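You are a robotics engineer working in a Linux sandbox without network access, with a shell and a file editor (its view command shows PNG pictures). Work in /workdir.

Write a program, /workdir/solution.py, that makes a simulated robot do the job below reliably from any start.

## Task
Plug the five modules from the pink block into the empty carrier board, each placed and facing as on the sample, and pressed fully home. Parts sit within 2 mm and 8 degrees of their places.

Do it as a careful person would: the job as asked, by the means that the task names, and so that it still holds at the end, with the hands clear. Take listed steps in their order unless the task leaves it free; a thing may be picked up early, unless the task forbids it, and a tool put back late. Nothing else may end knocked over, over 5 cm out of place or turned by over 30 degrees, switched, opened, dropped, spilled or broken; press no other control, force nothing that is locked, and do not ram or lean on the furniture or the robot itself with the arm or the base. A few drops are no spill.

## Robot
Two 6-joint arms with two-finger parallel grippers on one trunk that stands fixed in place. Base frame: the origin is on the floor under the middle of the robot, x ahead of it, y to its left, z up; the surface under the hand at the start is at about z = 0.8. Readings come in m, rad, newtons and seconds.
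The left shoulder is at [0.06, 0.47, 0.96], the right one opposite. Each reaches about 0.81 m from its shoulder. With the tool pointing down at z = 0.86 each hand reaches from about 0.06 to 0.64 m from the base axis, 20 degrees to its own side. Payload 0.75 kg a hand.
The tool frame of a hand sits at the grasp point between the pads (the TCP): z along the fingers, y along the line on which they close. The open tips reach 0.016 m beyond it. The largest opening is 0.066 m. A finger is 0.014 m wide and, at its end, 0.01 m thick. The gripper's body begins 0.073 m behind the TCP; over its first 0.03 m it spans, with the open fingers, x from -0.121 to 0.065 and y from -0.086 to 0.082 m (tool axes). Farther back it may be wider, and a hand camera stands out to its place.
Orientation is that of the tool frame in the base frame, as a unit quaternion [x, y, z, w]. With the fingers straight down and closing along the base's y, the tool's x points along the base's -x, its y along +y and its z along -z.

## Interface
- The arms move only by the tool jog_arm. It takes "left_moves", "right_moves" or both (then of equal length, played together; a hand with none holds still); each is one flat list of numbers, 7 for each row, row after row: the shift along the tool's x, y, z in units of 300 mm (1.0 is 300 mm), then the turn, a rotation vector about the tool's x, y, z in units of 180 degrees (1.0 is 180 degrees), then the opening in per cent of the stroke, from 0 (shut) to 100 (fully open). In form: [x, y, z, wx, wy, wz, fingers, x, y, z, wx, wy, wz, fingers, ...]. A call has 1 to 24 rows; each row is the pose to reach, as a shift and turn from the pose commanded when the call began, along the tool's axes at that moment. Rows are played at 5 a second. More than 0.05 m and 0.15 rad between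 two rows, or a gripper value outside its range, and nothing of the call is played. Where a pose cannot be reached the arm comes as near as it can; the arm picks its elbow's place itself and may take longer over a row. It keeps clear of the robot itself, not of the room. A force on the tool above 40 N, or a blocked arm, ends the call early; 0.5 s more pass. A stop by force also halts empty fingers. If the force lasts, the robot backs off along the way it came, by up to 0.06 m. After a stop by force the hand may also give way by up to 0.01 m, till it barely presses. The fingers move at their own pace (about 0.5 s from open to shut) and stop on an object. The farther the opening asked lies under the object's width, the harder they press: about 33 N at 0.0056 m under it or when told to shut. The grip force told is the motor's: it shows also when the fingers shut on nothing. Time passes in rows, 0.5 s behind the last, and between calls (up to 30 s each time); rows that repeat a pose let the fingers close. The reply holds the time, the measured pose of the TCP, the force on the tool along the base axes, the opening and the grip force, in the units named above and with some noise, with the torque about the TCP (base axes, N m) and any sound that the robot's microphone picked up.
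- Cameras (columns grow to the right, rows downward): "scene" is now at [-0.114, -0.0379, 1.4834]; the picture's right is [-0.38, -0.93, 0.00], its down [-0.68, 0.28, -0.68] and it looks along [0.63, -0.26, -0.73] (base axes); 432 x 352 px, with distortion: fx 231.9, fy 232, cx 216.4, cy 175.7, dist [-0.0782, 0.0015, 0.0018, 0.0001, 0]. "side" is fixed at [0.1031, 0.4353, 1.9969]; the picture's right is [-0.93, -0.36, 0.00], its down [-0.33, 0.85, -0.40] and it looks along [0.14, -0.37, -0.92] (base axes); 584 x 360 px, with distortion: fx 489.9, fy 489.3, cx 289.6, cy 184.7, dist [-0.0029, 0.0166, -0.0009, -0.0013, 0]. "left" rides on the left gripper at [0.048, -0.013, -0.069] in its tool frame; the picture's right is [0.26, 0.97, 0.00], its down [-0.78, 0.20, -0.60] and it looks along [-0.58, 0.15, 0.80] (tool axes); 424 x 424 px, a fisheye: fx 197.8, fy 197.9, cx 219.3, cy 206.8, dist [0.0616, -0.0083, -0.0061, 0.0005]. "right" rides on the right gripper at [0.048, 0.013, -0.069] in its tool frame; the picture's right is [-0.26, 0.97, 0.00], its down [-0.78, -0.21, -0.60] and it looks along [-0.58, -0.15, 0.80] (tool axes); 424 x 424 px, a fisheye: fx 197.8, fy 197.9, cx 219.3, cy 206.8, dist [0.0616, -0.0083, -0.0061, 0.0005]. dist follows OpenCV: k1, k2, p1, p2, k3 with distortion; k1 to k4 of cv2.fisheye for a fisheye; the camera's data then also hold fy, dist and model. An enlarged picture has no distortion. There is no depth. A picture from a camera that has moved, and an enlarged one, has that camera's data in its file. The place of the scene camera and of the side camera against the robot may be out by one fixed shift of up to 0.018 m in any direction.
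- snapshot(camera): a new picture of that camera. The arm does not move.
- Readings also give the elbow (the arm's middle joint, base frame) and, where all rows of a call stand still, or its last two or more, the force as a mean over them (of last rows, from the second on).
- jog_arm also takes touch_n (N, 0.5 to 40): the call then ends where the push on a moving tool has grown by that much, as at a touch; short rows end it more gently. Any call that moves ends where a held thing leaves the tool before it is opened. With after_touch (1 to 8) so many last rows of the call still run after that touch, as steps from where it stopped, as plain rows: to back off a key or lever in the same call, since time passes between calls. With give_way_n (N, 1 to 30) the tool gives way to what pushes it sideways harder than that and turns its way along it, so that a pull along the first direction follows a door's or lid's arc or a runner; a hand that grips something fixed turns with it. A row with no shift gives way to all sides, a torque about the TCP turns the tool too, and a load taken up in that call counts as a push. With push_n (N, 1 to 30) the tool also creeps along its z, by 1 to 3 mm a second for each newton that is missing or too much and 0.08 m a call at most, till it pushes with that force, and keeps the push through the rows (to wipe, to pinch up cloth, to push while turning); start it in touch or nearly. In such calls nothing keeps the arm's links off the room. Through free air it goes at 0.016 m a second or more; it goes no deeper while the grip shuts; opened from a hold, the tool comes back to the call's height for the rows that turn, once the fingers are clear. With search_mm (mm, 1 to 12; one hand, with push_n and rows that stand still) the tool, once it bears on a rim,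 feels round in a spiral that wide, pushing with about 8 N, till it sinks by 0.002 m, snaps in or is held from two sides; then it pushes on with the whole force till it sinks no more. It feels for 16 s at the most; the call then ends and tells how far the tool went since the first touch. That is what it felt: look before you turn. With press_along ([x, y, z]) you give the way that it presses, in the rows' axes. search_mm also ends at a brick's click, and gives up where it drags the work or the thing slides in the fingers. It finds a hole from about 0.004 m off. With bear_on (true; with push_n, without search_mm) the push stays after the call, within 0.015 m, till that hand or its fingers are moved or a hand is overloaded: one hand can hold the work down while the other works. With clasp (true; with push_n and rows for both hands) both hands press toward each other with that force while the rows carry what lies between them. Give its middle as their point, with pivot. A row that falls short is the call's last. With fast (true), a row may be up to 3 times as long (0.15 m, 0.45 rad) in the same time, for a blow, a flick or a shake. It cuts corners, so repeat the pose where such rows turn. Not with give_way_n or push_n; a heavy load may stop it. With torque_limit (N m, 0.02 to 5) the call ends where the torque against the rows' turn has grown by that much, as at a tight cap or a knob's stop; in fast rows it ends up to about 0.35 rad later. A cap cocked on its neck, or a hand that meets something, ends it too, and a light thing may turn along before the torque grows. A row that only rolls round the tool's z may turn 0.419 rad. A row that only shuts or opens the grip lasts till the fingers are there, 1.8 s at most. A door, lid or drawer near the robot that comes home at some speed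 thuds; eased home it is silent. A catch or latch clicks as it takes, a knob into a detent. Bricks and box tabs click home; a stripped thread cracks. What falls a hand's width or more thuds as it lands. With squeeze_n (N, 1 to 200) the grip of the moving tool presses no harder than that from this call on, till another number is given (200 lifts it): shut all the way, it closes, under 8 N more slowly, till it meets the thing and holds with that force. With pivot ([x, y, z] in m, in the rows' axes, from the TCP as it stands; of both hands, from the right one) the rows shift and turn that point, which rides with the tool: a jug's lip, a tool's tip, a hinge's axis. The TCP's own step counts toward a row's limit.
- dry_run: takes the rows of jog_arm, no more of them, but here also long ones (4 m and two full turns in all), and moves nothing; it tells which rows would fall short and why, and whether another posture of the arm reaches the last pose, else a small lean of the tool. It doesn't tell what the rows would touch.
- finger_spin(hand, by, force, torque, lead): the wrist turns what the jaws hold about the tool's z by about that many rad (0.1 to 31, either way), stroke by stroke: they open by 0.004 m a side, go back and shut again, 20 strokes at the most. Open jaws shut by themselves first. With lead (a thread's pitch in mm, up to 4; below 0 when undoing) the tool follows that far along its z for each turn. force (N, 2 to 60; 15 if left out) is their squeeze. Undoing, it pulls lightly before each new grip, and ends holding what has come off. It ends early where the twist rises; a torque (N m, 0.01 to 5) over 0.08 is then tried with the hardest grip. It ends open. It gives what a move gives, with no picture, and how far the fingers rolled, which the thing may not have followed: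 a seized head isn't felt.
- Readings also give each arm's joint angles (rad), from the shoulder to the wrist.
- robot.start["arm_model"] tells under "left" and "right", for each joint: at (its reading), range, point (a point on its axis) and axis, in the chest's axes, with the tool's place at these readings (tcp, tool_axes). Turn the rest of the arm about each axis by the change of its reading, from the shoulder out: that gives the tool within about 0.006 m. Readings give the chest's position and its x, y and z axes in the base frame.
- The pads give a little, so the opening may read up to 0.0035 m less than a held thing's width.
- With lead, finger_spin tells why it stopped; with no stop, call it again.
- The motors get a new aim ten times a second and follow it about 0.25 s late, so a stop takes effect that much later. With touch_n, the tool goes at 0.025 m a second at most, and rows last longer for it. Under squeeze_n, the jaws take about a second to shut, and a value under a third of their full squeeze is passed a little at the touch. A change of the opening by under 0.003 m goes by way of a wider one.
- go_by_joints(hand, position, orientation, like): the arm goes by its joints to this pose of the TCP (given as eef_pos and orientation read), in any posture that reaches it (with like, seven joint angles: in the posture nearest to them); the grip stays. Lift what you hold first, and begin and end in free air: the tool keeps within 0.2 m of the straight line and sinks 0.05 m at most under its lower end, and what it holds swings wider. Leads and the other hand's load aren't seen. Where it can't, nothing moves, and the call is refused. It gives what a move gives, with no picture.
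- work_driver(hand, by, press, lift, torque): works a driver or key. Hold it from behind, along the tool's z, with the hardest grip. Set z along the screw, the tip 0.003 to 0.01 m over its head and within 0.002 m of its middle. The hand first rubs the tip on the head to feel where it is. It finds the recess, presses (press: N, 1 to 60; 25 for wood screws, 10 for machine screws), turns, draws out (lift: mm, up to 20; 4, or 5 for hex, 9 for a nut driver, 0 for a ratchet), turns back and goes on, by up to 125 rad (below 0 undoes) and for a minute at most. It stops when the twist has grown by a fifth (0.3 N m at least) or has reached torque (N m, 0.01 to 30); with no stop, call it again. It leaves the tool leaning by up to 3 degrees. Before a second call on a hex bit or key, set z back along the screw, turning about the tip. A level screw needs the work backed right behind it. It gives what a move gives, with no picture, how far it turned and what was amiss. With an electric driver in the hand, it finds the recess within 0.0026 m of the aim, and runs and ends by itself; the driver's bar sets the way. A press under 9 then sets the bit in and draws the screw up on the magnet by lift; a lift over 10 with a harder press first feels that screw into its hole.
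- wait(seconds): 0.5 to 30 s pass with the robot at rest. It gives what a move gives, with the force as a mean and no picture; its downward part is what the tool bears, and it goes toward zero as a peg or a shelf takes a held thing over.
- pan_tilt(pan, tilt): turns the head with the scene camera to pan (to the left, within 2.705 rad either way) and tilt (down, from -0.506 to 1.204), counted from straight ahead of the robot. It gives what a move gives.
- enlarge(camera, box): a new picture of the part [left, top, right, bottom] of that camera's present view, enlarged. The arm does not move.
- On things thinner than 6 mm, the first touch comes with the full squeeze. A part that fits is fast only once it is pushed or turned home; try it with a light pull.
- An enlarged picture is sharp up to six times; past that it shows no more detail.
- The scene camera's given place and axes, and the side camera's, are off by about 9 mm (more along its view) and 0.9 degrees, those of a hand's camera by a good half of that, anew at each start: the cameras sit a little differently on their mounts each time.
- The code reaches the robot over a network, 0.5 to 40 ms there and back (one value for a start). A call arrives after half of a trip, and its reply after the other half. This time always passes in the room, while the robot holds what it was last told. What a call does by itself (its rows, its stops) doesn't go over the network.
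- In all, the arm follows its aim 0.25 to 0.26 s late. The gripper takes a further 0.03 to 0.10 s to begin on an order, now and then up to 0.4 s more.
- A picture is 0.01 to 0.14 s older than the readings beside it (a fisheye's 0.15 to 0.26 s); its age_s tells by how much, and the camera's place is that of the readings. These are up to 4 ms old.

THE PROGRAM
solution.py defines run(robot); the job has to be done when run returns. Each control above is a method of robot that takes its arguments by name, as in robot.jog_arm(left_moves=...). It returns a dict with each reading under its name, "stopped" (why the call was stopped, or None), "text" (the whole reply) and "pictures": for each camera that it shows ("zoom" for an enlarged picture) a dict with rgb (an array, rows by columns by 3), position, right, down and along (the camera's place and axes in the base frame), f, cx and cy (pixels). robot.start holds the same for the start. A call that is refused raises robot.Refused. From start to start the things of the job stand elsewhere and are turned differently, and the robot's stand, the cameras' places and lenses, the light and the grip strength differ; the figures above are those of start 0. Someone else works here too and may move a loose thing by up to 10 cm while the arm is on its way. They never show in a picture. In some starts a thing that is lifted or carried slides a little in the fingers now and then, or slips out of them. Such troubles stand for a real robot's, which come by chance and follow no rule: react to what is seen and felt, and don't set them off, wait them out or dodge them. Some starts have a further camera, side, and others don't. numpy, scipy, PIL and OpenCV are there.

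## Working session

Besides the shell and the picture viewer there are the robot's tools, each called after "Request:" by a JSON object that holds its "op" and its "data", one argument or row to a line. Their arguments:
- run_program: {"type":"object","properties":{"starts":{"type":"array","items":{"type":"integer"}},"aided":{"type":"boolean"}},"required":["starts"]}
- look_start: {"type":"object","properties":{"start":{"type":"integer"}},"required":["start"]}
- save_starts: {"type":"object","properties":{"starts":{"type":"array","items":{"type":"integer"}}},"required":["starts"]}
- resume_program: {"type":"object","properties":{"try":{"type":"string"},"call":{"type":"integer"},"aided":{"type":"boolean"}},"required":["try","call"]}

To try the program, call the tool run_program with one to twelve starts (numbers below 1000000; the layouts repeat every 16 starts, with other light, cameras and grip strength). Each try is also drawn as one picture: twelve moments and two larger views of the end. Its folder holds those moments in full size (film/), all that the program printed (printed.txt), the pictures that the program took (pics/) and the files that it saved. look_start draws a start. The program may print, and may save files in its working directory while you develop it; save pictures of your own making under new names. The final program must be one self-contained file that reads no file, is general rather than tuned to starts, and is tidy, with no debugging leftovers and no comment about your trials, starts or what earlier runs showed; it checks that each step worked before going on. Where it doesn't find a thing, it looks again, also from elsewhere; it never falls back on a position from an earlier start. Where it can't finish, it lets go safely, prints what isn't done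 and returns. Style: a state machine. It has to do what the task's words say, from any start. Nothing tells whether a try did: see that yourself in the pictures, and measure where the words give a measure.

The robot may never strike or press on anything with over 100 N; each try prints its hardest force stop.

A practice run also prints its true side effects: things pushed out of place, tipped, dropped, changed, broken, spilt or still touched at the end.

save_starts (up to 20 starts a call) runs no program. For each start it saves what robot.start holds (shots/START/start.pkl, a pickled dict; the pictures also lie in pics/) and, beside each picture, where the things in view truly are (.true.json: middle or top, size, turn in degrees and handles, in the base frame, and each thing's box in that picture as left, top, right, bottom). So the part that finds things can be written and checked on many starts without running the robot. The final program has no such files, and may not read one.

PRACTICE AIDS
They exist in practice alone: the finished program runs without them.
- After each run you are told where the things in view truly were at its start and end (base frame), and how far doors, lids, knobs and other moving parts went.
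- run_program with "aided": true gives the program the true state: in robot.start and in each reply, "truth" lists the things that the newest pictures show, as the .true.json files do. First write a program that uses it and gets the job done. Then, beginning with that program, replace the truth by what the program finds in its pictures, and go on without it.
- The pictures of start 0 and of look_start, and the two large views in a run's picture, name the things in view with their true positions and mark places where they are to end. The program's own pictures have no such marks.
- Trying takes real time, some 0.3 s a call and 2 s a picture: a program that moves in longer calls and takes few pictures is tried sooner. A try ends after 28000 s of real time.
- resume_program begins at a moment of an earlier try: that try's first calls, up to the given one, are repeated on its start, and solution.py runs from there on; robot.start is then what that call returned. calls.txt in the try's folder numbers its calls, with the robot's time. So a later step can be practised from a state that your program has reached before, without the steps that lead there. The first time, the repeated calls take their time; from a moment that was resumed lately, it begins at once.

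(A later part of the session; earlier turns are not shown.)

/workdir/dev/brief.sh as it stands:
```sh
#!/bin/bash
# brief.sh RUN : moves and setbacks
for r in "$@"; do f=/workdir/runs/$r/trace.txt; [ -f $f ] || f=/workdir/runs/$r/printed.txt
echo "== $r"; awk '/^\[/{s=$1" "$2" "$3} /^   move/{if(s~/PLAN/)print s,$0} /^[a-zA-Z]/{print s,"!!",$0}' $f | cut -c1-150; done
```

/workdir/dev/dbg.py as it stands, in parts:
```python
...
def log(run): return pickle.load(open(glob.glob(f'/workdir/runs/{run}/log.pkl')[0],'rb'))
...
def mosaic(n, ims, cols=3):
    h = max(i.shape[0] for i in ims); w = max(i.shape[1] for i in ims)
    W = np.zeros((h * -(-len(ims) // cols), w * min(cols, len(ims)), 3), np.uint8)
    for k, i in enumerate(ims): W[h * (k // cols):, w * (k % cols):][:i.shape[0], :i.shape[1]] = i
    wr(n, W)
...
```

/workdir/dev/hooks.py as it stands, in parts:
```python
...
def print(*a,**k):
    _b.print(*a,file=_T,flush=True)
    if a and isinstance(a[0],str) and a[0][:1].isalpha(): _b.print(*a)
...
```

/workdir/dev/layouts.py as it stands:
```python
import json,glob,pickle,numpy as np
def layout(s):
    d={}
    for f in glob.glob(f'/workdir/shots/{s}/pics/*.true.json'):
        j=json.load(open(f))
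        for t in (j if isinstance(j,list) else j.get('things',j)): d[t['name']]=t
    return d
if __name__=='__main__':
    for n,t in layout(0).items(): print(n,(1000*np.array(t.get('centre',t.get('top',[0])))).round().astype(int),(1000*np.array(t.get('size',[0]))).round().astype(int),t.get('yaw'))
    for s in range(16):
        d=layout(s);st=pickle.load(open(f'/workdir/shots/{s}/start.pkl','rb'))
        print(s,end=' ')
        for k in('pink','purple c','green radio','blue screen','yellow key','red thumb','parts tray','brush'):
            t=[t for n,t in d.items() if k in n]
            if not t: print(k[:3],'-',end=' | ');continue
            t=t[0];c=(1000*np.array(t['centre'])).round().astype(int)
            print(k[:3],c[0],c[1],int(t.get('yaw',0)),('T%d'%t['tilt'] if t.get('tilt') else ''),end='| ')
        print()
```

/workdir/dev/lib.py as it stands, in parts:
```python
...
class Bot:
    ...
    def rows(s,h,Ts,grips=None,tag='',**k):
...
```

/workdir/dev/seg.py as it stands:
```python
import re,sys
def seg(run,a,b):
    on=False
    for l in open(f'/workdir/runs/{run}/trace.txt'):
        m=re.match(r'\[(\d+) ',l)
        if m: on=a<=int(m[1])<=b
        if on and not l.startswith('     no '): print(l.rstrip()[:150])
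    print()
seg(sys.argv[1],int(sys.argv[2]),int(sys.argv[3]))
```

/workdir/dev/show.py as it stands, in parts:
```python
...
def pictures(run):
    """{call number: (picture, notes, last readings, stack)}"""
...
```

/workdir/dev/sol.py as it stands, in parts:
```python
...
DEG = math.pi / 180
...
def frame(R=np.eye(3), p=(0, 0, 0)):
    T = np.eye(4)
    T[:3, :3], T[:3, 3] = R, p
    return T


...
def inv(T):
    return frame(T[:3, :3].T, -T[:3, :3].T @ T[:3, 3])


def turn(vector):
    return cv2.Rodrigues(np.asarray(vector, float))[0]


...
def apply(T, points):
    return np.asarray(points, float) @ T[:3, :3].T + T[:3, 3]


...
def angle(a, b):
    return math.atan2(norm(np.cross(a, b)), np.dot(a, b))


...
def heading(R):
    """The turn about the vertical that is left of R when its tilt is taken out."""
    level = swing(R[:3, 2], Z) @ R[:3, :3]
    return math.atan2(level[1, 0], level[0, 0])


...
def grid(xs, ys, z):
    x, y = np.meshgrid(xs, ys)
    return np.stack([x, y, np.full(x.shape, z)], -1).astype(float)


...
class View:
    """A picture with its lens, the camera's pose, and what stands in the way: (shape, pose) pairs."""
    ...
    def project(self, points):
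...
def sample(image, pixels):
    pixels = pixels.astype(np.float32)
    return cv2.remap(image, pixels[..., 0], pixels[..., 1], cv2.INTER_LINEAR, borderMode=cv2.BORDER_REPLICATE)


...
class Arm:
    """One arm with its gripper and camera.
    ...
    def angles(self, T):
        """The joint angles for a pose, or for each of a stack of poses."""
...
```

```bash
cd /workdir/dev; ./brief.sh 015_start30 015_start18 015_start20 015_start16 | grep -v FINAL_CHECK
```

```text
== 015_start30
[46 t87] PLAN    move red LX c5.2 g2.5 d2.5 -12/0.74>-12/1.47 
[81 t152] PLAN    move green LY c0.3 g0.0 d5.5 -6/1.18>-6/0.82 
[112 t197] PLAN    move yellow LY c3.9 g0.0 d5.5 -24/0.68>-24/1.32 
[146 t239] PLAN    move purple RY c6.5 g0.0 d5.5 0/1.37>0/0.84 REST0
[146 t239] APPROACH !! approach (controller): the module is not where it was
[158 t270] PLAN    move blue RY c11.4 g0.0 d5.5 30/0.76>29/0.89 REST0
[179 t365] PLAN    move blue RX c9.3 g1.0 d5.5 20/1.34>-18/1.21 REST0
[203 t421] PLAN    move blue RX c14.0 g2.3 d5.5 -3/0.79>-42/1.48 REST0
[229 t474] PLAN    move blue RX c9.1 g1.0 d5.5 -20/1.27>18/1.23 REST0
[249 t521] PLAN    move blue RX c13.7 g2.3 d5.5 -2/0.79>-42/1.49 REST0
[272 t573] PLAN    move blue RX c14.5 g2.3 d5.5 -4/0.74>-42/1.50 REST0
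[295 t610] PLAN    move blue RX c14.6 g2.3 d5.5 -3/0.74>-42/1.52 REST0
[318 t652] PLAN    move blue RX c13.9 g1.5 d5.5 3/0.61>-36/1.45 REST0
[346 t690] PLAN    move blue RX c14.9 g1.5 d5.5 3/0.61>-36/1.45 REST0
[366 t722] PLAN    move blue LY c2.0 g0.0 d5.5 -18/0.76>-18/1.40 
[403 t767] PLAN    move purple RX c14.3 g2.2 d5.5 -34/1.11>24/1.04 REST0
[428 t810] PLAN    move purple LY c1.6 g0.0 d5.5 -18/0.84>-18/1.29 
== 015_start18
[48 t96] PLAN    move blue LY c2.3 g1.5 d2.5 -5/0.95>-6/1.57 
[75 t166] PLAN    move green LY c0.0 g0.0 d5.5 0/1.43>0/1.17 
[110 t212] PLAN    move yellow RY c3.3 g0.0 d5.5 -23/1.66>-24/0.74 
[110 t212] APPROACH !! approach (keypad): the module is not where it was
[122 t243] PLAN    move purple RY c6.3 g0.0 d5.5 -12/0.72>-12/1.00 REST0
[147 t320] PLAN    move purple LY c0.0 g0.0 d5.5 0/0.90>0/1.41 
[175 t365] PLAN    move red RY c5.2 g0.0 d5.5 0/1.49>0/0.89 REST0
[199 t412] PLAN    move red LY c0.0 g0.0 d5.5 0/0.91>0/1.64 
[229 t449] PLAN    move yellow RX c8.4 g1.0 d5.5 -8/2.04>29/1.07 REST0
[252 t495] PLAN    move yellow LY c0.0 g0.0 d5.5 0/0.90>0/1.32 
== 015_start20
[52 t102] PLAN    move blue LX c6.3 g2.5 d2.5 -5/0.72>-6/0.99 
[86 t182] PLAN    move purple RX c9.6 g1.0 d5.5 -11/1.69>-12/0.89 REST0
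[113 t226] PLAN    move purple LY c2.9 g0.0 d5.5 -23/0.82>-24/1.09 
[151 t271] PLAN    move green RY c12.3 g0.0 d5.5 12/0.79>12/0.82 REST0
[151 t271] APPROACH !! approach (radio): the module is not where it was
[162 t302] PLAN    move green RY c11.6 g2.8 d2.5 19/1.13>-42/0.52 
[164 t329] PLAN    move red LY c12.6 g2.0 d2.5 -36/0.50>-35/1.50 
[206 t384] PLAN    move yellow RY c16.7 g0.5 d5.5 -36/0.67>-36/0.73 REST0
[231 t431] PLAN    move yellow LY c4.5 g0.0 d5.5 27/0.75>29/1.17 
[273 t490] PLAN    move green RX c59.9 g5.5 d2.5 2/0.81>0/0.85 REST59
[276 t503] PLAN    move green RX c64.7 g5.5 d2.5 1/0.79>0/0.85 REST59
[300 t543] PLAN    move green RX c16.4 g2.2 d5.5 -34/0.93>29/1.02 REST0
[324 t588] PLAN    move green LX c4.0 g1.0 d5.5 23/0.80>24/0.88 
== 015_start16
[46 t87] PLAN    move yellow RY c2.1 g0.0 d5.5 17/0.73>18/0.86 
[85 t185] PLAN    move blue LY c3.0 g1.5 d2.5 0/1.00>0/1.31 
[121 t235] PLAN    move green LY c5.0 g1.5 d2.5 6/0.64>6/0.80 
[156 t290] PLAN    move purple RY c5.3 g0.0 d5.5 0/1.71>0/0.98 REST0
[179 t345] PLAN    move purple LY c0.2 g0.0 d5.5 -5/0.82>-6/1.13 
[215 t390] PLAN    move red RY c5.3 g0.0 d5.5 0/1.33>0/1.01 REST0
[239 t432] PLAN    move red LY c0.3 g0.0 d5.5 -5/0.80>-6/1.40 
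```

```bash
cd /workdir/dev; python3 seg.py 015_start30 158 366 | grep -v "^        \[" | grep -v "CARRY\|RELEASE\|SET_DOWN\|GRASP" | cut -c1-110 | head -90; python3 show.py 015_start30 178 180 202 204 228 248 271 294 345
```

```text
[158 t270] PLAN
   move blue RY c11.4 g0.0 d5.5 30/0.76>29/0.89 REST0
[158 t270] APPROACH blue
     fit identify blue e0.99 c0.85 d0.19 [560.1 -58.3 812.7] yaw 3.5 tilt 0.0
     fit follow_block block e0.97 c0.00 d0.85 [444.8 -79.4 809. ] yaw 89.0 tilt 0.0
   move blue RY c10.9 g0.0 d5.5 24/0.64>24/0.95 REST0
   gap -0.8000000000000007 held [ 1.5 -0.  -2.5  0.2  0.1 -0. ]
[168 t356] ALIGN blue
     fit fit_held blue e1.00 c0.00 d0.36 [416.4 -50.5 836.8] yaw 128.3 tilt 4.4
     fit follow_block block e0.72 c0.00 d0.35 [446.9 -78.5 809.6] yaw 89.0 tilt 0.1
   held [ 3.1 -0.3 -2.3 -4.3 -0.  -1.2] goal [-2.1 -0.9  0.   0.   0.   0. ]
[178 t365] INSPECT blue
     fit identify blue e1.00 c0.82 d0.28 [413.9 -52.5 820.9] yaw 129.2 tilt 38.7
     fit follow_block block e0.69 c0.00 d0.42 [452.  -73.4 809.7] yaw 88.9 tilt 0.0
[179 t365] PLAN blue
   move blue RX c9.3 g1.0 d5.5 20/1.34>-18/1.21 REST0
[179 t365] APPROACH blue
     fit identify blue e1.00 c0.85 d0.29 [413.9 -53.9 819.9] yaw 129.1 tilt 38.7
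     fit follow_block block e0.67 c0.00 d0.41 [451.8 -75.  809.5] yaw 88.8 tilt 0.0
   move blue RX c9.4 g1.0 d5.5 20/1.35>-18/1.22 REST0
   gap -1.0 held [ 1.5  0.  -0.1  0.2  0.4 -0.2]
[192 t413] ALIGN blue
     fit fit_held blue e0.98 c0.00 d0.42 [425.8 -45.1 836.6] yaw -51.8 tilt 0.4
     fit follow_block block e0.73 c0.00 d0.32 [450.3 -74.7 809.3] yaw 88.8 tilt 0.1
   held [ 3.1 -0.3 -0.1  0.3  0.7  0.5] goal [ 1.5 -0.3  0.   0.  -0.   0. ]
[202 t421] INSPECT blue
     fit identify blue e0.83 c0.67 d0.41 [434.6 -37.5 820.4] yaw -50.1 tilt 38.6
     fit follow_block block e0.81 c0.00 d0.32 [452.8 -74.1 810. ] yaw 88.8 tilt 0.1
[203 t421] PLAN blue
   move blue RX c14.0 g2.3 d5.5 -3/0.79>-42/1.48 REST0
[203 t421] APPROACH blue
     fit identify blue e0.89 c0.78 d0.32 [434.3 -37.2 819.5] yaw -50.0 tilt 38.9
     fit follow_block block e0.91 c0.00 d0.30 [452.4 -73.7 809.3] yaw 88.9 tilt 0.1
   move blue RX c14.0 g2.3 d5.5 -3/0.79>-42/1.48 REST0
   gap -1.0 held [-0.4 -0.  -3.2 -0.1 -0.2  0. ]
[213 t453] ALIGN blue
     fit fit_held blue e0.97 c0.00 d0.54 [427.3 -43.3 839.1] yaw -72.0 tilt 1.5
   move blue RX c18.0 g2.3 d5.5 -1/0.86>-1/0.86 REST40
   held [-1.5 -0.3 -4.1  1.5 -0.3 -0.4] goal
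[216 t465] ALIGN blue
     fit fit_held blue e0.88 c0.00 d0.44 [ 475.4 -109.1  835.7] yaw 168.9 tilt 40.2
     fit follow_block block e0.79 c0.00 d0.33 [451.3 -74.4 807.2] yaw 88.3 tilt 0.2
   held [ 0.2 -0.  -0.3 -0.1 -0.4  0.2] goal [1.4 1.  0.  0.  0.  0.6]
[228 t474] INSPECT blue
     fit identify blue e0.91 c0.83 d0.35 [ 472.1 -106.5  820.8] yaw 168.6 tilt 38.6
     fit follow_block block e0.86 c0.00 d0.28 [445.9 -74.3 807.8] yaw 88.9 tilt 0.2
[229 t474] PLAN blue
   move blue RX c9.1 g1.0 d5.5 -20/1.27>18/1.23 REST0
[229 t474] APPROACH blue
     fit identify blue e1.00 c0.85 d0.35 [ 472.1 -105.7  819.9] yaw 168.7 tilt 38.0
     fit follow_block block e0.87 c0.00 d0.46 [446.7 -71.7 807.8] yaw 89.0 tilt 0.5
   move blue RX c8.9 g1.0 d5.5 -19/1.26>18/1.22 REST0
   gap -1.0999999999999979 held [-0.7 -0.  -0.6  0.2 -0.4 -0.2]
[239 t514] ALIGN blue
     fit fit_held blue e0.91 c0.00 d0.47 [420.5 -41.4 836.6] yaw -51.8 tilt 0.4
     fit follow_block block e0.94 c0.00 d0.40 [446.6 -73.8 811.4] yaw 88.7 tilt 0.5
   held [-0.3 -0.2 -2.1  0.2 -0.7  0.2] goal [-0.1  2.   0.  -0.  -0.   0.3]
[248 t521] INSPECT blue
     fit identify blue e1.00 c0.87 d0.30 [428.2 -35.8 820.5] yaw -50.8 tilt 39.3
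     fit follow_block block e0.68 c0.00 d0.42 [447.1 -73.3 809.7] yaw 88.7 tilt 0.1
[249 t521] PLAN blue
   move blue RX c13.7 g2.3 d5.5 -2/0.79>-42/1.49 REST0
[249 t521] APPROACH blue
     fit identify blue e0.91 c0.79 d0.32 [428.4 -35.  819.4] yaw -50.8 tilt 38.9
     fit follow_block block e0.89 c0.00 d0.29 [447.1 -72.6 809.3] yaw 88.7 tilt 0.1
   move blue RX c13.5 g1.5 d5.5 2/0.60>-36/1.42 REST0
   gap -1.0999999999999979 held [-1.5 -0.  -3.   0.2 -0.5 -0.1]
[261 t564] ALIGN blue
     fit fit_held blue e0.97 c0.00 d0.59 [422.4 -41.6 840.2] yaw -71.4 tilt 0.3
     fit follow_block block e0.72 c0.00 d0.31 [446.  -74.  809.5] yaw 88.6 tilt 0.0
   held [-1.7 -0.4 -3.3  0.3 -0.2  0.1] goal [ 1.   1.4  0.  -0.   0.   0.1]
[271 t573] INSPECT blue
     fit identify blue e0.89 c0.66 d0.95 [433.3 -44.6 818.8] yaw -74.8 tilt 39.8
     fit follow_block block e0.81 c0.00 d0.33 [450.2 -77.5 810. ] yaw 88.7 tilt 0.2
[272 t573] PLAN blue
   move blue RX c14.5 g2.3 d5.5 -4/0.74>-42/1.50 REST0
[272 t573] APPROACH blue
     fit identify blue e0.88 c0.81 d0.32 [431.3 -42.1 819.5] yaw -70.2 tilt 38.8
     fit follow_block block e0.93 c0.00 d0.30 [450.  -76.  809.4] yaw 88.9 tilt 0.0
   move blue RX c13.0 g1.5 d5.5 2/0.65>-36/1.43 REST0
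   gap -1.0 held [-1.1 -0.  -2.9 -0.2 -0.4 -0.3]
[283 t601] ALIGN blue
     fit fit_held blue e0.97 c0.00 d0.60 [426.2 -44.3 839.3] yaw -71.7 tilt 0.2
     fit follow_block block e0.71 c0.00 d0.34 [449.9 -82.2 809.4] yaw 88.5 tilt 0.1
   held [-0.9 -0.4 -3.3  0.1 -0.2  0. ] goal [-0.1  6.   0.  -0.  -0.   0.3]
[294 t610] INSPECT blue
     fit identify blue e0.92 c0.71 d0.89 [439.2 -45.7 818.1] yaw -73.8 tilt 39.7
     fit follow_block block e0.81 c0.00 d0.34 [455.2 -85.8 810. ] yaw 88.7 tilt 0.3
[295 t610] PLAN blue
   move blue RX c14.6 g2.3 d5.5 -3/0.74>-42/1.52 REST0
```

View /workdir/v/t.png

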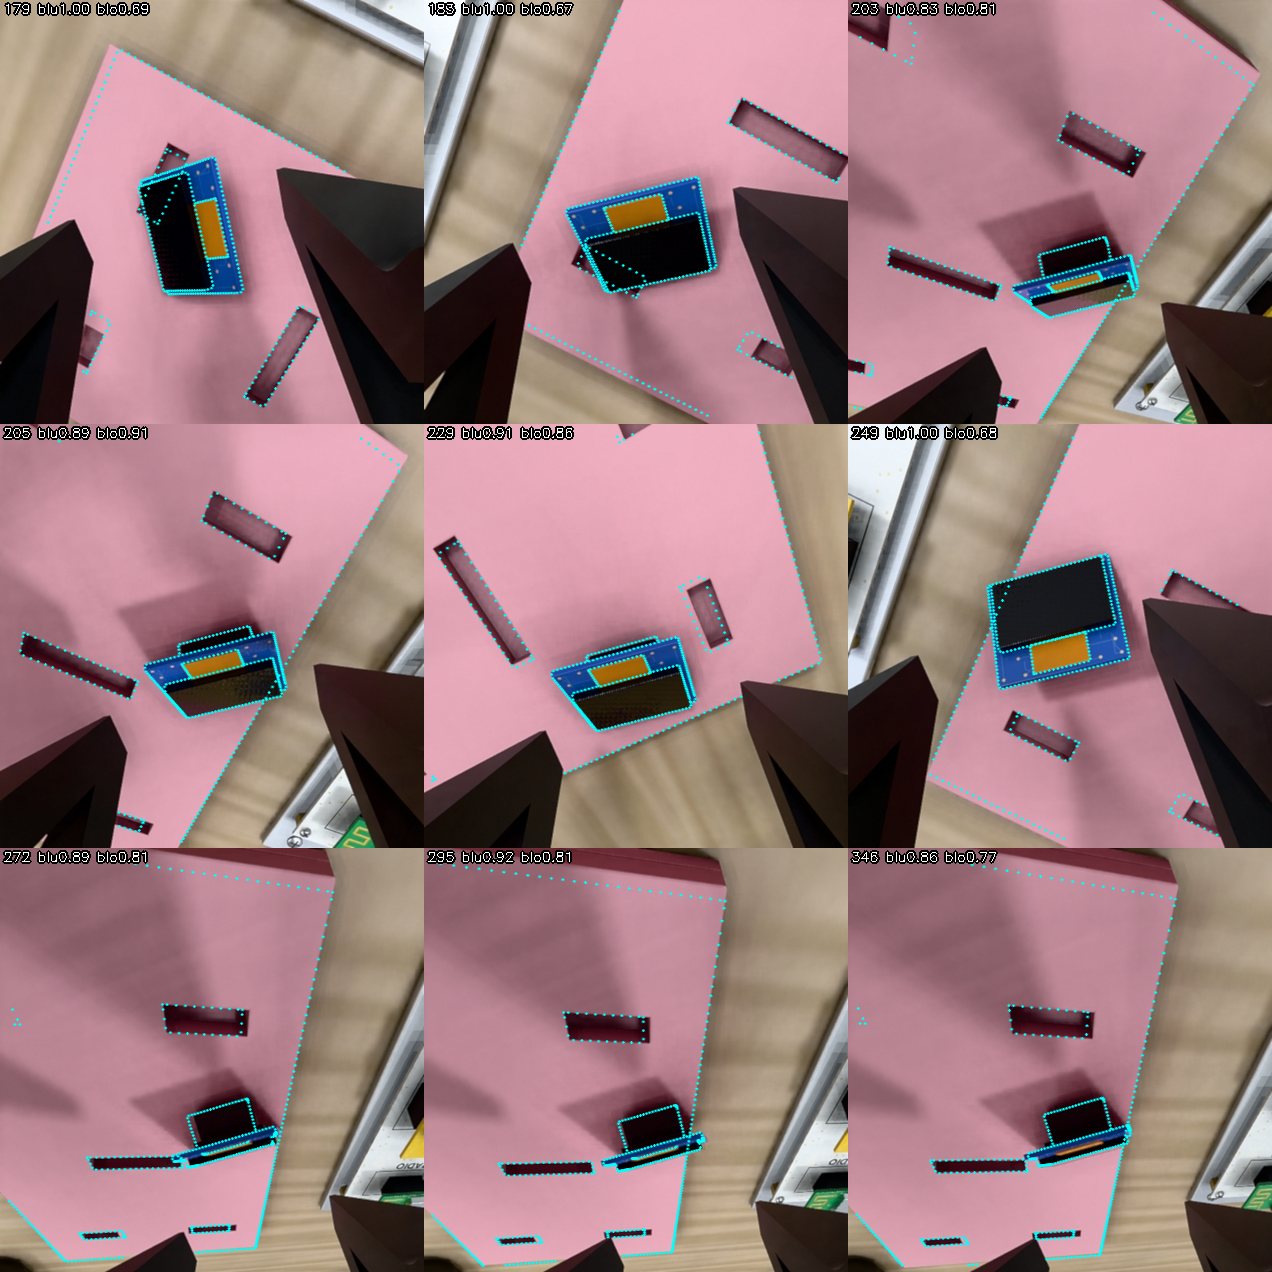

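```bash
cd /workdir/dev; cat > t_rel.py <<'E'
from dbg import *
import sys
def rd(r,h): return frame(Rotation.from_quat(r[h+'_orientation']).as_matrix(),1000*np.array(r[h+'_eef_pos']))
for run in sorted(glob.glob('/workdir/runs/01[3-9]*')+glob.glob('/workdir/runs/02*')):
    run=run.split('/')[-1]
    if len(sys.argv)>1 and run[:3] not in sys.argv: continue
    L=log(run)
    held=None
    for i,(n,k,r,t) in enumerate(L):
        if n=='note' and k.get('who')=='fit_held': held=k
        if n=='jog_arm' and 'relax' in t and 'release' in t:
            prev=[x for x in L[:i] if x[0]=='jog_arm']
            if 'set_down' not in prev[-1][3]: continue
            h='left' if 'left_moves' in k else 'right'
            after=[x for x in L[i+1:i+12] if x[0]=='jog_arm' and 'grip' in x[3]][-1]
            res=[x[1] for x in L[i+1:i+14] if x[0]=='note' and x[1].get('who')=='identify']
            tool0=held['screens'][0];H=inv(tool0)@held['pose']
            al=[x for x in prev if 'carry' in x[3]][-1]
            pose=lambda r:tool0@inv(rd(al[2],h))@rd(r,h)@H
            M0,M1,M2=pose(prev[-1][2]),pose(r),pose(after[2])
            free=[x for x in prev[-8:] if 'set_down' in x[3]]
            d=lambda A,B:(inv(A)@B)[:3,3].round(1)
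            tilt=lambda M:np.round(np.degrees(np.arcsin(-M[2,:2])),1)
            grip='X' if abs(H[1,0])>.5 else 'Y'
            print(run[:3],run[9:].ljust(2),held['name'][:3],h[0],grip,'lean%3d'%(angle(tool0[:3,2],-Z)/DEG),'push',prev[-1][2][h+'_force'][2],r[h+'_force'][2],'relax',d(M0,M1),'open',d(M1,M2),'tilt',tilt(M1),'->',tilt(res[0]['pose']) if res else None)
E
python3 t_rel.py
```

```text
013 15 blu r X lean  3 push 12.6 8.9 relax [ 0.1 -0.1  0.1] open [-0.9  0.8 -4.1] tilt [-0.4  0.1] -> [-0.  0.]
013 15 pur r X lean 23 push 11.3 8.6 relax [-0.1 -0.1  0.1] open [ 1.1  0.6 -3.3] tilt [0.1 0.5] -> [-0.  -0.1]
013 2  pur r Y lean 11 push 10.5 8.6 relax [0. 0. 0.] open [-0.5 -1.2 -3.8] tilt [-0.2 -0.2] -> [ 0. -0.]
013 4  pur r X lean 11 push 10.1 7.8 relax [-0.  0.  0.] open [ 0.5 -1.2 -4.1] tilt [-0.3 -0.1] -> [0. 0.]
013 4  pur r X lean 11 push 8.6 8.2 relax [-0.1  0.  -0. ] open [ 0.6  0.  -1. ] tilt [-0.1 -0.5] -> [0. 0.]
013 4  yel r Y lean 29 push 9.0 7.4 relax [-0.   0.1 -0. ] open [-0.  -0.9 -4. ] tilt [-0.5 -0.4] -> [0. 0.]
013 4  pur r X lean 19 push 9.9 7.4 relax [ 0.  -0.   0.2] open [-0.7  1.4 -1.3] tilt [ 0.1 51.8] -> [-0.8 53.8]
013 9  blu r Y lean  0 push 13.6 6.7 relax [-0.1 -0.1  0.1] open [ 0.6 -1.8 -5.1] tilt [ 0.1 -0.1] -> [ 0.2 38.1]
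013 9  blu r X lean 35 push 7.6 7.2 relax [-0. -0. -0.] open [ 0.3 -0.6 -2. ] tilt [ 0.2 -0.3] -> [  0.2 -38.7]
013 9  blu r X lean 35 push 8.6 8.4 relax [0.1 0.1 0.1] open [ 0.5 -0.2 -1.9] tilt [ 0.4 -0.4] -> [-0.  0.]
013 9  yel l X lean 18 push 9.4 6.6 relax [ 0.1  0.1 -0.1] open [0.3 0.2 0.1] tilt [-0.2  0.4] -> [ 0. -0.]
013 9  pur r X lean 30 push 8.4 6.6 relax [-0.6  0.4 -0.2] open [ 1.4 -1.5 -1.6] tilt [ 0.2 -0.6] -> [-0.  0.]
013 9  red r Y lean 51 push 6.8 7.1 relax [ 0.1 -0.1 -0.1] open [ 0.1  1.3 -3.3] tilt [4.  0.3] -> [0. 0.]
014 10 red r Y lean 11 push 9.6 9.1 relax [-0.  -0.1  0. ] open [ 0.6  1.2 -3.4] tilt [0.8 0.7] -> [-0. -0.]
014 3  pur r X lean 12 push 12.4 7.6 relax [0. 0. 0.] open [-0.6  0.7 -2. ] tilt [-0.1 -0. ] -> [ 0. -0.]
014 5  gre r Y lean 11 push 14.7 8.0 relax [ 0.1 -0.1  0.1] open [-0.1  0.3 -1.6] tilt [-0.1 -0.1] -> [0. 0.]
014 5  blu l X lean 17 push 11.1 10.4 relax [0. 0. 0.] open [0.1 0.6 0.2] tilt [ 0.  -0.4] -> [-0.3 38.5]
014 5  blu r X lean 17 push 10.6 8.3 relax [-0.   0.1 -0. ] open [-0.4  0.5 -2. ] tilt [-0.2 -0.2] -> [ 0. -0.]
014 6  red r Y lean  5 push 11.5 7.6 relax [ 0.1 -0.1  0. ] open [-0.3  0.5 -1.4] tilt [-0.4  0.2] -> [-0. -0.]
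014 6  yel l Y lean 38 push 6.9 6.8 relax [ 0.   0.1 -0.3] open [ 2.6  0.4 -3.9] tilt [15.5  0.1] -> [ 0. -0.]
014 6  yel r X lean 23 push 13.1 8.9 relax [-0.  -0.1  0.1] open [ 1.2  0.5 -3. ] tilt [ 0.3 -0.2] -> [0. 0.]
014 6  gre r Y lean  6 push 14.4 9.8 relax [-0.  -0.2 -0. ] open [-0.3  0.2  0.3] tilt [-0.2  0.2] -> [-0. -0.]
014 7  yel r X lean 23 push 10.0 7.8 relax [ 0.2 -0.2 -0.1] open [-0.8  0.3 -1. ] tilt [-0.   0.4] -> [ 0. -0.]
014 7  gre l Y lean 23 push 8.4 8.0 relax [0. 0. 0.] open [0.1 0.2 0.2] tilt [ 0.5 -0.1] -> [ 0. -0.]
014 8  pur r Y lean 11 push 11.6 8.3 relax [ 0.1  0.  -0. ] open [-0.1 -0.7 -2.2] tilt [-0.  -0.4] -> [ 0. -0.]
014 8  red r Y lean  0 push 12.1 6.0 relax [-0.  -0.   0.1] open [-0.   0.7 -2.6] tilt [-0.2  0.4] -> [-0.  0.]
015 16 pur r Y lean  0 push 8.6 8.1 relax [ 0.2 -0.1  0. ] open [-0.4  0.9 -3.3] tilt [0.  0.4] -> [-0. -0.]
015 16 red r Y lean  0 push 9.8 6.0 relax [ 0.  -0.2 -0. ] open [-0.4  1.  -3. ] tilt [-0.2  0.2] -> [-0. -0.]
015 17 yel l X lean 23 push 13.0 9.4 relax [-0.1 -0.1 -0.1] open [ 1.3  0.  -3.9] tilt [ 0.2 -0. ] -> [-0.  0.]
015 18 pur r Y lean 11 push 7.5 9.1 relax [ 0.  -0.1  0. ] open [-0.2  0.4 -1.6] tilt [-0.4  0.2] -> [-0. -0.]
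015 18 red r Y lean  6 push 6.6 5.4 relax [-0.1  0.  -0. ] open [ 0.6  0.8 -3. ] tilt [0.3 0.1] -> [0. 0.]
015 18 yel r X lean 23 push 9.6 8.1 relax [ 0.2 -0.1  0. ] open [-0.4  0.1 -1. ] tilt [-0.3  0.8] -> [-0. -0.]
015 20 pur r X lean 11 push 8.5 9.0 relax [ 0.   0.  -0.1] open [ 0.3 -0.9 -4.4] tilt [-0.  -0.3] -> [1.4 4.8]
015 20 yel r Y lean 15 push 7.3 6.9 relax [ 0.1 -0.  -0. ] open [ 0.5 -0.5 -2.4] tilt [14.1 -0.1] -> [2.9 0.2]
015 20 gre r X lean  0 push 10.3 9.1 relax [0. 0. 0.] open [-1.  -2.5 -1.3] tilt [ -0.1 -59.5] -> [  0.9 -64.7]
015 20 gre r X lean 29 push 9.6 7.6 relax [-0.1 -0.2  0.1] open [ 0.1 -0.1 -0.1] tilt [0.2 1.1] -> [-0.  0.]
015 29 red r Y lean 35 push 8.2 7.6 relax [-0.  0.  0.] open [ 1.  -0.5 -5.1] tilt [ 0.4 -0. ] -> [-0. -0.]
015 30 blu r Y lean 23 push 8.5 8.1 relax [-0.   0.1 -0.1] open [ 0.7 -0.1  0.5] tilt [ 0.1 -0.1] -> [-0.2 38.7]
015 30 blu r X lean 18 push 8.9 8.3 relax [-0.1  0.1 -0.1] open [ 0.7 -1.1 -4.4] tilt [-0.1 -0.5] -> [-0.1 38.6]
015 30 blu r X lean  1 push 10.2 8.5 relax [0.1 0.  0. ] open [ 0.1 -0.1  0. ] tilt [ 0.2 40.8] -> [-0.4 38.6]
015 30 blu r X lean 18 push 9.7 10.1 relax [-0.   0.3 -0.1] open [ 0.2 -0.9 -2.6] tilt [-0.  -0.2] -> [ 0.  39.3]
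015 30 blu r X lean 35 push 8.5 7.6 relax [-0.3  0.1 -0. ] open [-0.   0.  -0.1] tilt [-0.3 -0.2] -> [-3.4 39.6]
015 30 blu r X lean 36 push 9.2 8.7 relax [-0.  0. -0.] open [-0.2  0.1 -0.1] tilt [ 0.  -0.3] -> [-2.3 39.6]
015 30 blu r X lean 35 push 8.3 7.1 relax [ 0. -0. -0.] open [ 0.2 -0.4 -1. ] tilt [ 0.1 -0.3] -> [  0.7 -39.4]
015 30 blu r X lean 35 push 9.2 8.2 relax [-0. -0. -0.] open [-0.6 -0.1  0.1] tilt [ 0.  -0.2] -> [  0.5 -39.9]
015 30 blu r X lean 35 push 10.3 8.5 relax [-0.1  0.  -0. ] open [-0.1  0.  -0.7] tilt [-0.2  0. ] -> [-0.  0.]
015 30 pur r X lean 24 push 8.5 7.6 relax [-0.1  0.1 -0. ] open [ 0.3 -0.6 -1.7] tilt [-0.5 -0.5] -> [-0.  0.]
```

```bash
cd /workdir/dev; cat > t_rel2.py <<'E'
from dbg import *
import sys
def rd(r,h): return frame(Rotation.from_quat(r[h+'_orientation']).as_matrix(),1000*np.array(r[h+'_eef_pos']))
class B: pass
for run in sorted(glob.glob('/workdir/runs/015*'))[:6]:
    run=run.split('/')[-1]
    L=log(run);b=B();b.readings=L[0][2];arms={h:Arm(b,h) for h in('left','right')}
    aim={h:rd(L[0][2],h) for h in arms};rows=[]
    for n,k,r,t in L[1:]:
        if n=='go_by_joints': aim[k['hand']]=frame(Rotation.from_quat(k['orientation']).as_matrix(),1000*np.array(k['position']))
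        if n=='jog_arm':
            h='left' if 'left_moves' in k else 'right';m=np.array(k[h+'_moves'][-7:])
            aim[h]=aim[h]@frame(turn(m[3:6]*math.pi),m[:3]*300)
            rows.append((h,t,arms[h].angles(aim[h]),arms[h].angles(rd(r,h)),rd(r,h)))
    for i,(h,t,a,q,T) in enumerate(rows):
        if 'relax' in t and 'release' in t:
            j=max(x for x in range(i) if 'carry' in rows[x][1])
            f=lambda x:' '.join('%4d'%v for v in 1000*x)
            print(run[9:],h[0],rows[i-1][1].split('<')[2][:4],'lean%3d'%(angle(T[:3,2],-Z)/DEG),'| hover',f(rows[j][2]-rows[j][3]),'| free',f(rows[j+3][2]-rows[j+3][3]),'| open',f(rows[i+1][3]-q),'|',(rows[i+1][4]-T)[:3,3].round(1))
E
python3 t_rel2.py | head -50
```

```text
16 r g lean 16 | hover    1   -3    0    4   -7    1 | free   -1  -21   -6    0    3    0 | open    0    6    3    0   -3    0 | [-0.9 -0.8 -4.6]
16 l g lean  4 | hover    1  -15    7    0   -6   -2 | free   -1  -26    1   -3   -5   -1 | open    0    6    0    0   -1    0 | [-0.5  0.5 -3.3]
16 l g lean  2 | hover    5  -20    3    0   -1    3 | free    1   -6   -1    4   -1    3 | open    0   13   -1    0    2    0 | [-1.2  1.2 -6.6]
16 r g lean  6 | hover    2   -6    1    0    0   -1 | free    2   -8   -3    0   -6    0 | open    0    7   -1   -1    2    2 | [-0.5 -0.8 -3.3]
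16 l g lean  2 | hover    0   -9    0    2   -4   -7 | free   -2   -2   -1    1   -1    0 | open    0    5    1    0   -1    0 | [-0.7  0.7 -3.3]
16 r g lean  4 | hover   -3  -13   13    3  -10    1 | free   -1   -2    0   -1  -11    1 | open    0    4    1    0    0    0 | [-0.6 -0.9 -3. ]
16 l g lean  0 | hover    1    0   -7    1    5    0 | free    0   -5   -1   -3   -1    7 | open    0    4    2    0   -2    0 | [-0.5  0.7 -2.5]
17 l g lean 23 | hover   -1    0  -10   -2    3   -4 | free   -6   -7    3    0   -6   -4 | open    0    6    1    1    0   -1 | [-0.7  1.  -3.9]
17 l g lean  1 | hover    0   -2  -11   -3   10    2 | free   -3    0   -4    5    1  -11 | open    0    1    1    0    0    0 | [-0.4  0.3 -0.9]
17 l g lean  2 | hover    2   -4    3    0   -5    0 | free    1   -2   -4    1   -3   -2 | open    0    1    2    0   -1    0 | [-0.5  0.7 -1.5]
17 l g lean  2 | hover   -1   -5    2   -3    0    0 | free    0   -4    4   -7   -4    8 | open    0    5    0    0    1    0 | [-0.6  0.3 -2. ]
17 l g lean  3 | hover    3    1    0    2   -1   -1 | free   -5   -2    0    3   -6   -8 | open    1    6    0    0    0    1 | [-0.3  0.8 -2.1]
17 l g lean  8 | hover   -4   -3    1   -3   -1    1 | free   -6   -2    2   -1   -4    0 | open    1    3    0   -3    0    5 | [-0.4  0.5 -1.4]
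18 l g lean  1 | hover   -4   -9    2   -1   -4   -9 | free   -1   -6   -8   -4   -2    0 | open    0    5    0    1    0   -1 | [-0.6  0.8 -2.6]
18 l g lean  2 | hover    1    2   -9   -2    3    0 | free    3   -4   -9   -2    1    5 | open    0    3    1    0   -1    0 | [-0.3  0.7 -2.3]
18 r g lean 13 | hover    4   -5   -2    0    0    0 | free    3  -11    0    0  -12    2 | open    0    2    0    0   -1    0 | [-0.4 -0.1 -1.6]
18 l g lean  1 | hover    1   -2    1    0   -1    4 | free    0   -5   -6    3   -4   -5 | open    0    4    0    0    0    0 | [-0.8  0.6 -2.5]
18 r g lean  6 | hover   -2   -6   -1    0    1   -2 | free   -6  -10   -7    7   -8  -12 | open    0    5    0   -1    0    0 | [ 0.1 -0.9 -3. ]
18 l g lean  1 | hover    1   -3   -5    1   -2   -3 | free    5    4  -15    0    2    1 | open    0    3    0   -2    0    2 | [-0.4  0.3 -1.4]
18 r g lean 23 | hover   -1   -7    3   -5   -5    1 | free    2   -9    6   -7  -11    9 | open    0    2   -2   -1    3    0 | [-0.1 -0.3 -1. ]
18 l g lean  1 | hover   -1    0   -5   -2   -3    5 | free    1   -2  -11    0   -6    4 | open    0    1    1    0    0    2 | [-0.6  0.3 -1. ]
20 l g lean  5 | hover    1  -16  -21    0   12   -2 | free   -2    0  -30    7   16    0 | open    1    6    3    1    0    0 | [-0.6  2.  -4.8]
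20 r g lean 10 | hover    1    8  -25   -1    8    0 | free   -3   -6  -12    2   -6   -5 | open    0    7    0   -1    0    0 | [-0.6 -0.6 -4.4]
20 l g lean 27 | hover   -1   -6   -7   -3   -1   -6 | free   -4   -8    7   -7  -13    3 | open    1    2    3   -5    2    2 | [-1.5  0.7 -2.4]
20 l g lean 35 | hover    2  -15    7   -5   -4    7 | free   -3  -11   -2    0   -1   -7 | open    0    3    0    6    0   -3 | [-0.6  0.8 -2.4]
20 r g lean 12 | hover    0   -8   -3   -1    0    2 | free    0   -5   -9   -4   -6   -4 | open    0    3    2    0   -2   -1 | [-0.3 -0.4 -2.4]
20 l g lean 27 | hover   -2    0  -16   -1    5   -6 | free   -6   -5  -17   -1    0   -4 | open    0    0    0   -4    7   -1 | [-1.9 -0.5  0.4]
20 r g lean  2 | hover   -5   -8    1    1   -7   -3 | free    0   -7    4   -2   -5   -4 | open    0    4    0    0    0    0 | [-0.8 -0.5 -2.8]
20 r g lean 34 | hover   -3  -11    9    8   -7   -6 | free   -3  -12   14   10   -9  -10 | open    0   -1    2    1   -3   -2 | [-0.1  0.1 -0.1]
20 l g lean 23 | hover    1   -9    0    7   -5   -5 | free   -1   -7   -5    1   -5   -2 | open    0    5   -1    0    0   -1 | [-0.2 -0.1 -2.6]
27 l g lean  1 | hover    0   -5   -3    0    2   -3 | free    2   -7   -4   -2   -6    5 | open    0    5    1   -1   -1    0 | [-0.7  0.7 -3.8]
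27 l g lean 11 | hover    1   -4    1   -4   -1    0 | free    3   -3    0   -6    0    4 | open    0    2    1    0   -2    0 | [-0.3  0.3 -1.7]
27 l g lean 25 | hover    4   -7    0    2   -2   -1 | free    0  -24    2    0    1   -2 | open    0    6    0   -1    3    2 | [-1.4  0.6 -3.4]
27 l g lean 29 | hover    1   -3   -1   -3    0   -4 | free    2   -5    3   -6   -4    3 | open    0    6    0    3    0   -1 | [-1.1  0.6 -3.4]
27 l g lean 36 | hover   -2    0    3   15   -2  -11 | free    0    0    4   19   -1  -19 | open    3    1    2    2   -2    0 | [-0.1  1.6 -1.4]
28 l g lean  1 | hover    0   -2    3    0   -5    0 | free   -1   -3   -6    0   -9    0 | open    0    0    0   -5    0    1 | [-0.4 -0.3  0. ]
28 l g lean  2 | hover    4   -3    1    1   -4    3 | free    3    1  -11   -3    0    0 | open    0    0    0    0    0    0 | [-0.2  0.   0.1]
28 l g lean  1 | hover    2   -2    0    0    1    3 | free    2   -3    2    1   -3    1 | open    0    0    0   -2    0    1 | [-0.2 -0.2  0.1]
28 l g lean 20 | hover    5    0    0   -1   -3    6 | free    1    0   -3    9   -6   -8 | open    0   -1    1   -5   -3    2 | [-0.4 -0.3  0. ]
28 l g lean  0 | hover    2   -2    6    0   -9   -3 | free    0    0    1    0   -8    0 | open    0    0   -1    0    3    0 | [-0.1 -0.1  0.2]
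```

```bash
cd /workdir/dev; python3 show.py 015_start20 152 163 274 277 299 015_start30 404;  python3 seg.py 015_start20 273 300 | cut -c1-110
```

```text
[273 t490] PLAN yellow
   move green RX c59.9 g5.5 d2.5 2/0.81>0/0.85 REST59
[273 t490] APPROACH green
     fit identify green e0.90 c0.70 d0.43 [ 565.4 -238.6  806.5] yaw 4.6 tilt 58.4
     fit follow_block block e0.00 c0.00 d99.00 [500.1 -72.1 809. ] yaw 92.1 tilt 0.0
   move green RX c59.9 g5.5 d2.5 1/0.79>0/0.85 REST59
[276 t503] PLAN green
   move green RX c64.7 g5.5 d2.5 1/0.79>0/0.85 REST59
[276 t503] APPROACH green
     fit identify green e0.90 c0.70 d0.43 [ 565.4 -238.5  807. ] yaw 4.6 tilt 58.5
     fit follow_block block e0.00 c0.00 d99.00 [500.1 -72.1 809. ] yaw 92.1 tilt 0.0
   move green RX c62.2 g5.5 d2.5 1/0.79>0/0.85 REST59
[278 t515] GRASP green
        [-2.8 -0.2 17.6] 1.5
        [ 0.8  1.3 11.7] 4.8
        [0.5 1.4 9.8] 5.7
        [-0.5  0.3  5.3] 0.7
        [1.1 0.3 3. ] 4.9
        [ 0.2 -0.1  0.1] 6.2
   gap -1.0999999999999979 held [ 0.2  0.  -2.3  0.1  0.2  0.1]
[285 t529] CARRY green
[286 t532] ALIGN green
     fit fit_held green e0.98 c0.00 d0.70 [ 478.6 -108.9  833.2] yaw 30.8 tilt 60.0
     fit follow_block block e0.80 c0.00 d0.34 [490.2 -73.3 810.6] yaw 92.0 tilt 0.4
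   held [-0.4 -0.1 -3.3 -0.  -0.5  0.7] goal [9.9 1.2 0.  0.  0.  0.1]
[287 t532] SET_DOWN green
        [ 2.8 -0.9 11.9] 5.2
        [ 1.2 -0.3  6.2] 4.7
        [-0.2  0.2  2.9] 4.6
        [0.1 0.8 1.2] 6.3
        [-0.1  0.6 -0. ] 10.1
        [ 0.3  1.  -0.7] 13.3
        [ 0.3  1.1 -0.7] 10.8
        [ 0.3  1.  -0.7] 6.4
        [ 0.3  0.8 -0.7] 10.3
[296 t539] RELEASE green
[299 t543] INSPECT green
     fit identify green e0.95 c0.68 d0.54 [ 476.9 -107.1  816.7] yaw 31.5 tilt 64.7
     fit follow_block block e0.79 c0.00 d0.57 [491.4 -72.7 809.5] yaw 92.0 tilt 0.1
[300 t543] PLAN green
   move green RX c16.4 g2.2 d5.5 -34/0.93>29/1.02 REST0
[300 t543] APPROACH green
     fit identify green e0.99 c0.67 d0.57 [ 479.9 -104.8  820.8] yaw 32.4 tilt 57.2
     fit follow_block block e0.43 c0.00 d0.55 [488.7 -68.7 809.1] yaw 92.1 tilt 0.0
   move green RX c14.1 g1.0 d5.5 -27/0.99>29/1.00 REST0
```

View /workdir/v/t.png

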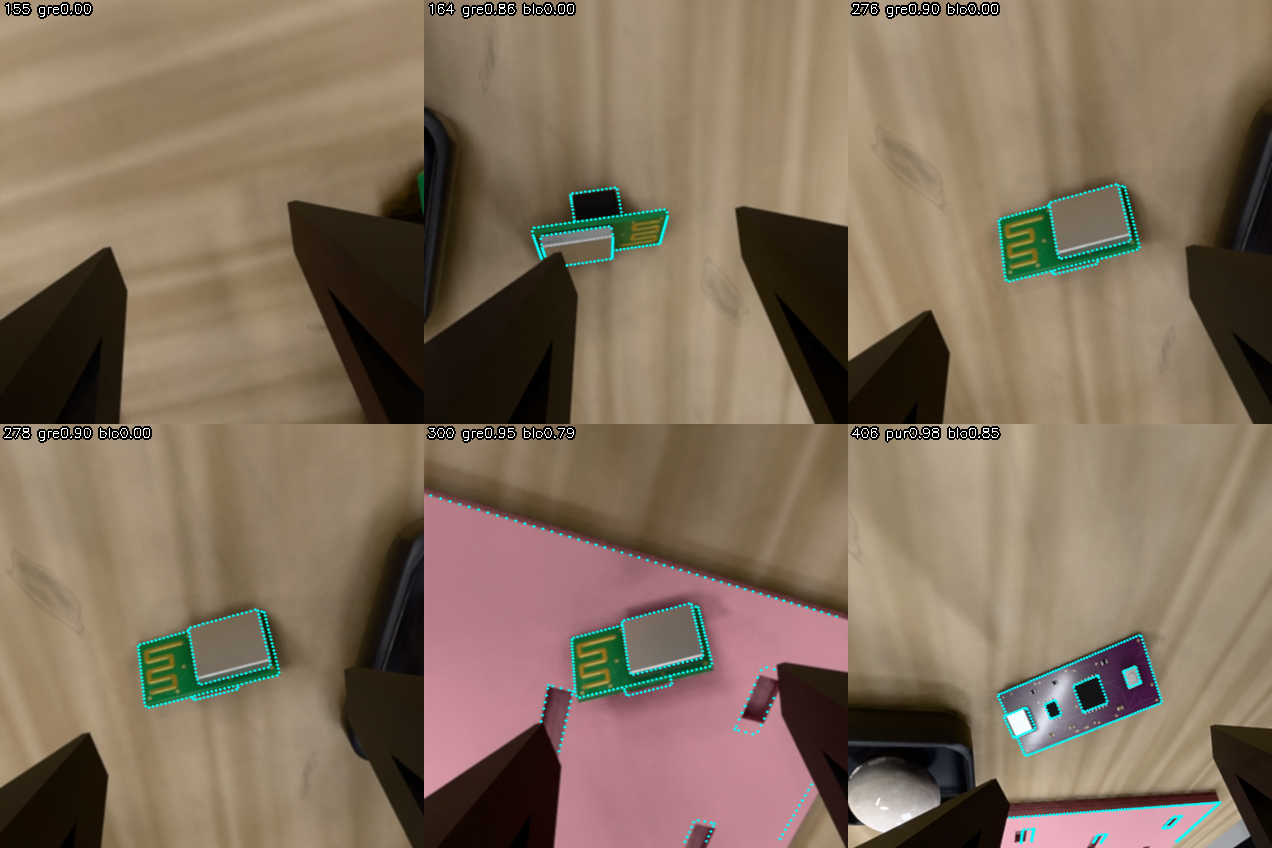

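```bash
cd /workdir/dev; cat > t_slots.py <<'E'
from dbg import *
from show import pictures,view_of
ims=[]
for run in('015_start27','015_start18','014_start10'):
    P=pictures(run)
    for n in P:
        if P[n][4]=='scene' and 'find_flat' in P[n][3]:
            k=[k for kind,k in P[n][1] if kind=='fit'][-1]
            if k['name']=='block':
                v=View(P[n][0]);T=k['pose']
                if heading(T)>0:T=T@frame(turn(Z*math.pi))
                im=sample(v.rgb,v.project(apply(T,grid(np.arange(-55,55,.25),np.arange(80,-80,-.25),0)))).astype(np.uint8).copy()
                g=im.astype(float).sum(-1);m=(g<0.78*np.median(g)).astype(np.uint8);m[:20]=0;m[-20:]=0;m[:,:20]=0;m[:,-20:]=0
                _,_,st,_=cv2.connectedComponentsWithStats(m)
                print(run,[(round(-55+(x+w/2)/4,1),round(80-(y+h/2)/4,1),w/4,h/4) for x,y,w,h,a in st[1:].tolist() if a>300])
                ims.append(im);break
mosaic('t',ims,3)
E
python3 t_slots.py
```

```text
015_start27 [(-26.8, 53.9, 25.0, 7.25), (27.1, 54.0, 17.25, 7.0), (0.1, 2.0, 32.25, 7.0), (48.1, -36.2, 3.75, 20.5), (-27.0, -50.2, 21.0, 7.0), (27.1, -50.0, 13.25, 7.0)]
015_start18 [(-26.9, 54.0, 25.25, 7.0), (27.1, 54.0, 16.75, 7.0), (0.0, 2.0, 32.0, 7.0), (-26.9, -50.0, 21.25, 7.0), (27.1, -50.1, 13.25, 7.25)]
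014_start10 [(-26.9, 54.0, 24.75, 7.0), (27.1, 53.9, 16.75, 6.75), (0.0, 2.0, 32.0, 7.0), (-26.9, -49.9, 20.75, 6.75), (27.0, -50.0, 13.0, 7.0)]
```

```bash
cd /workdir/dev; python3 layouts.py | grep -i "pink" | head -2
```

```text
pink antistatic block [378 -66 804] [104 156   9] -90.0
```

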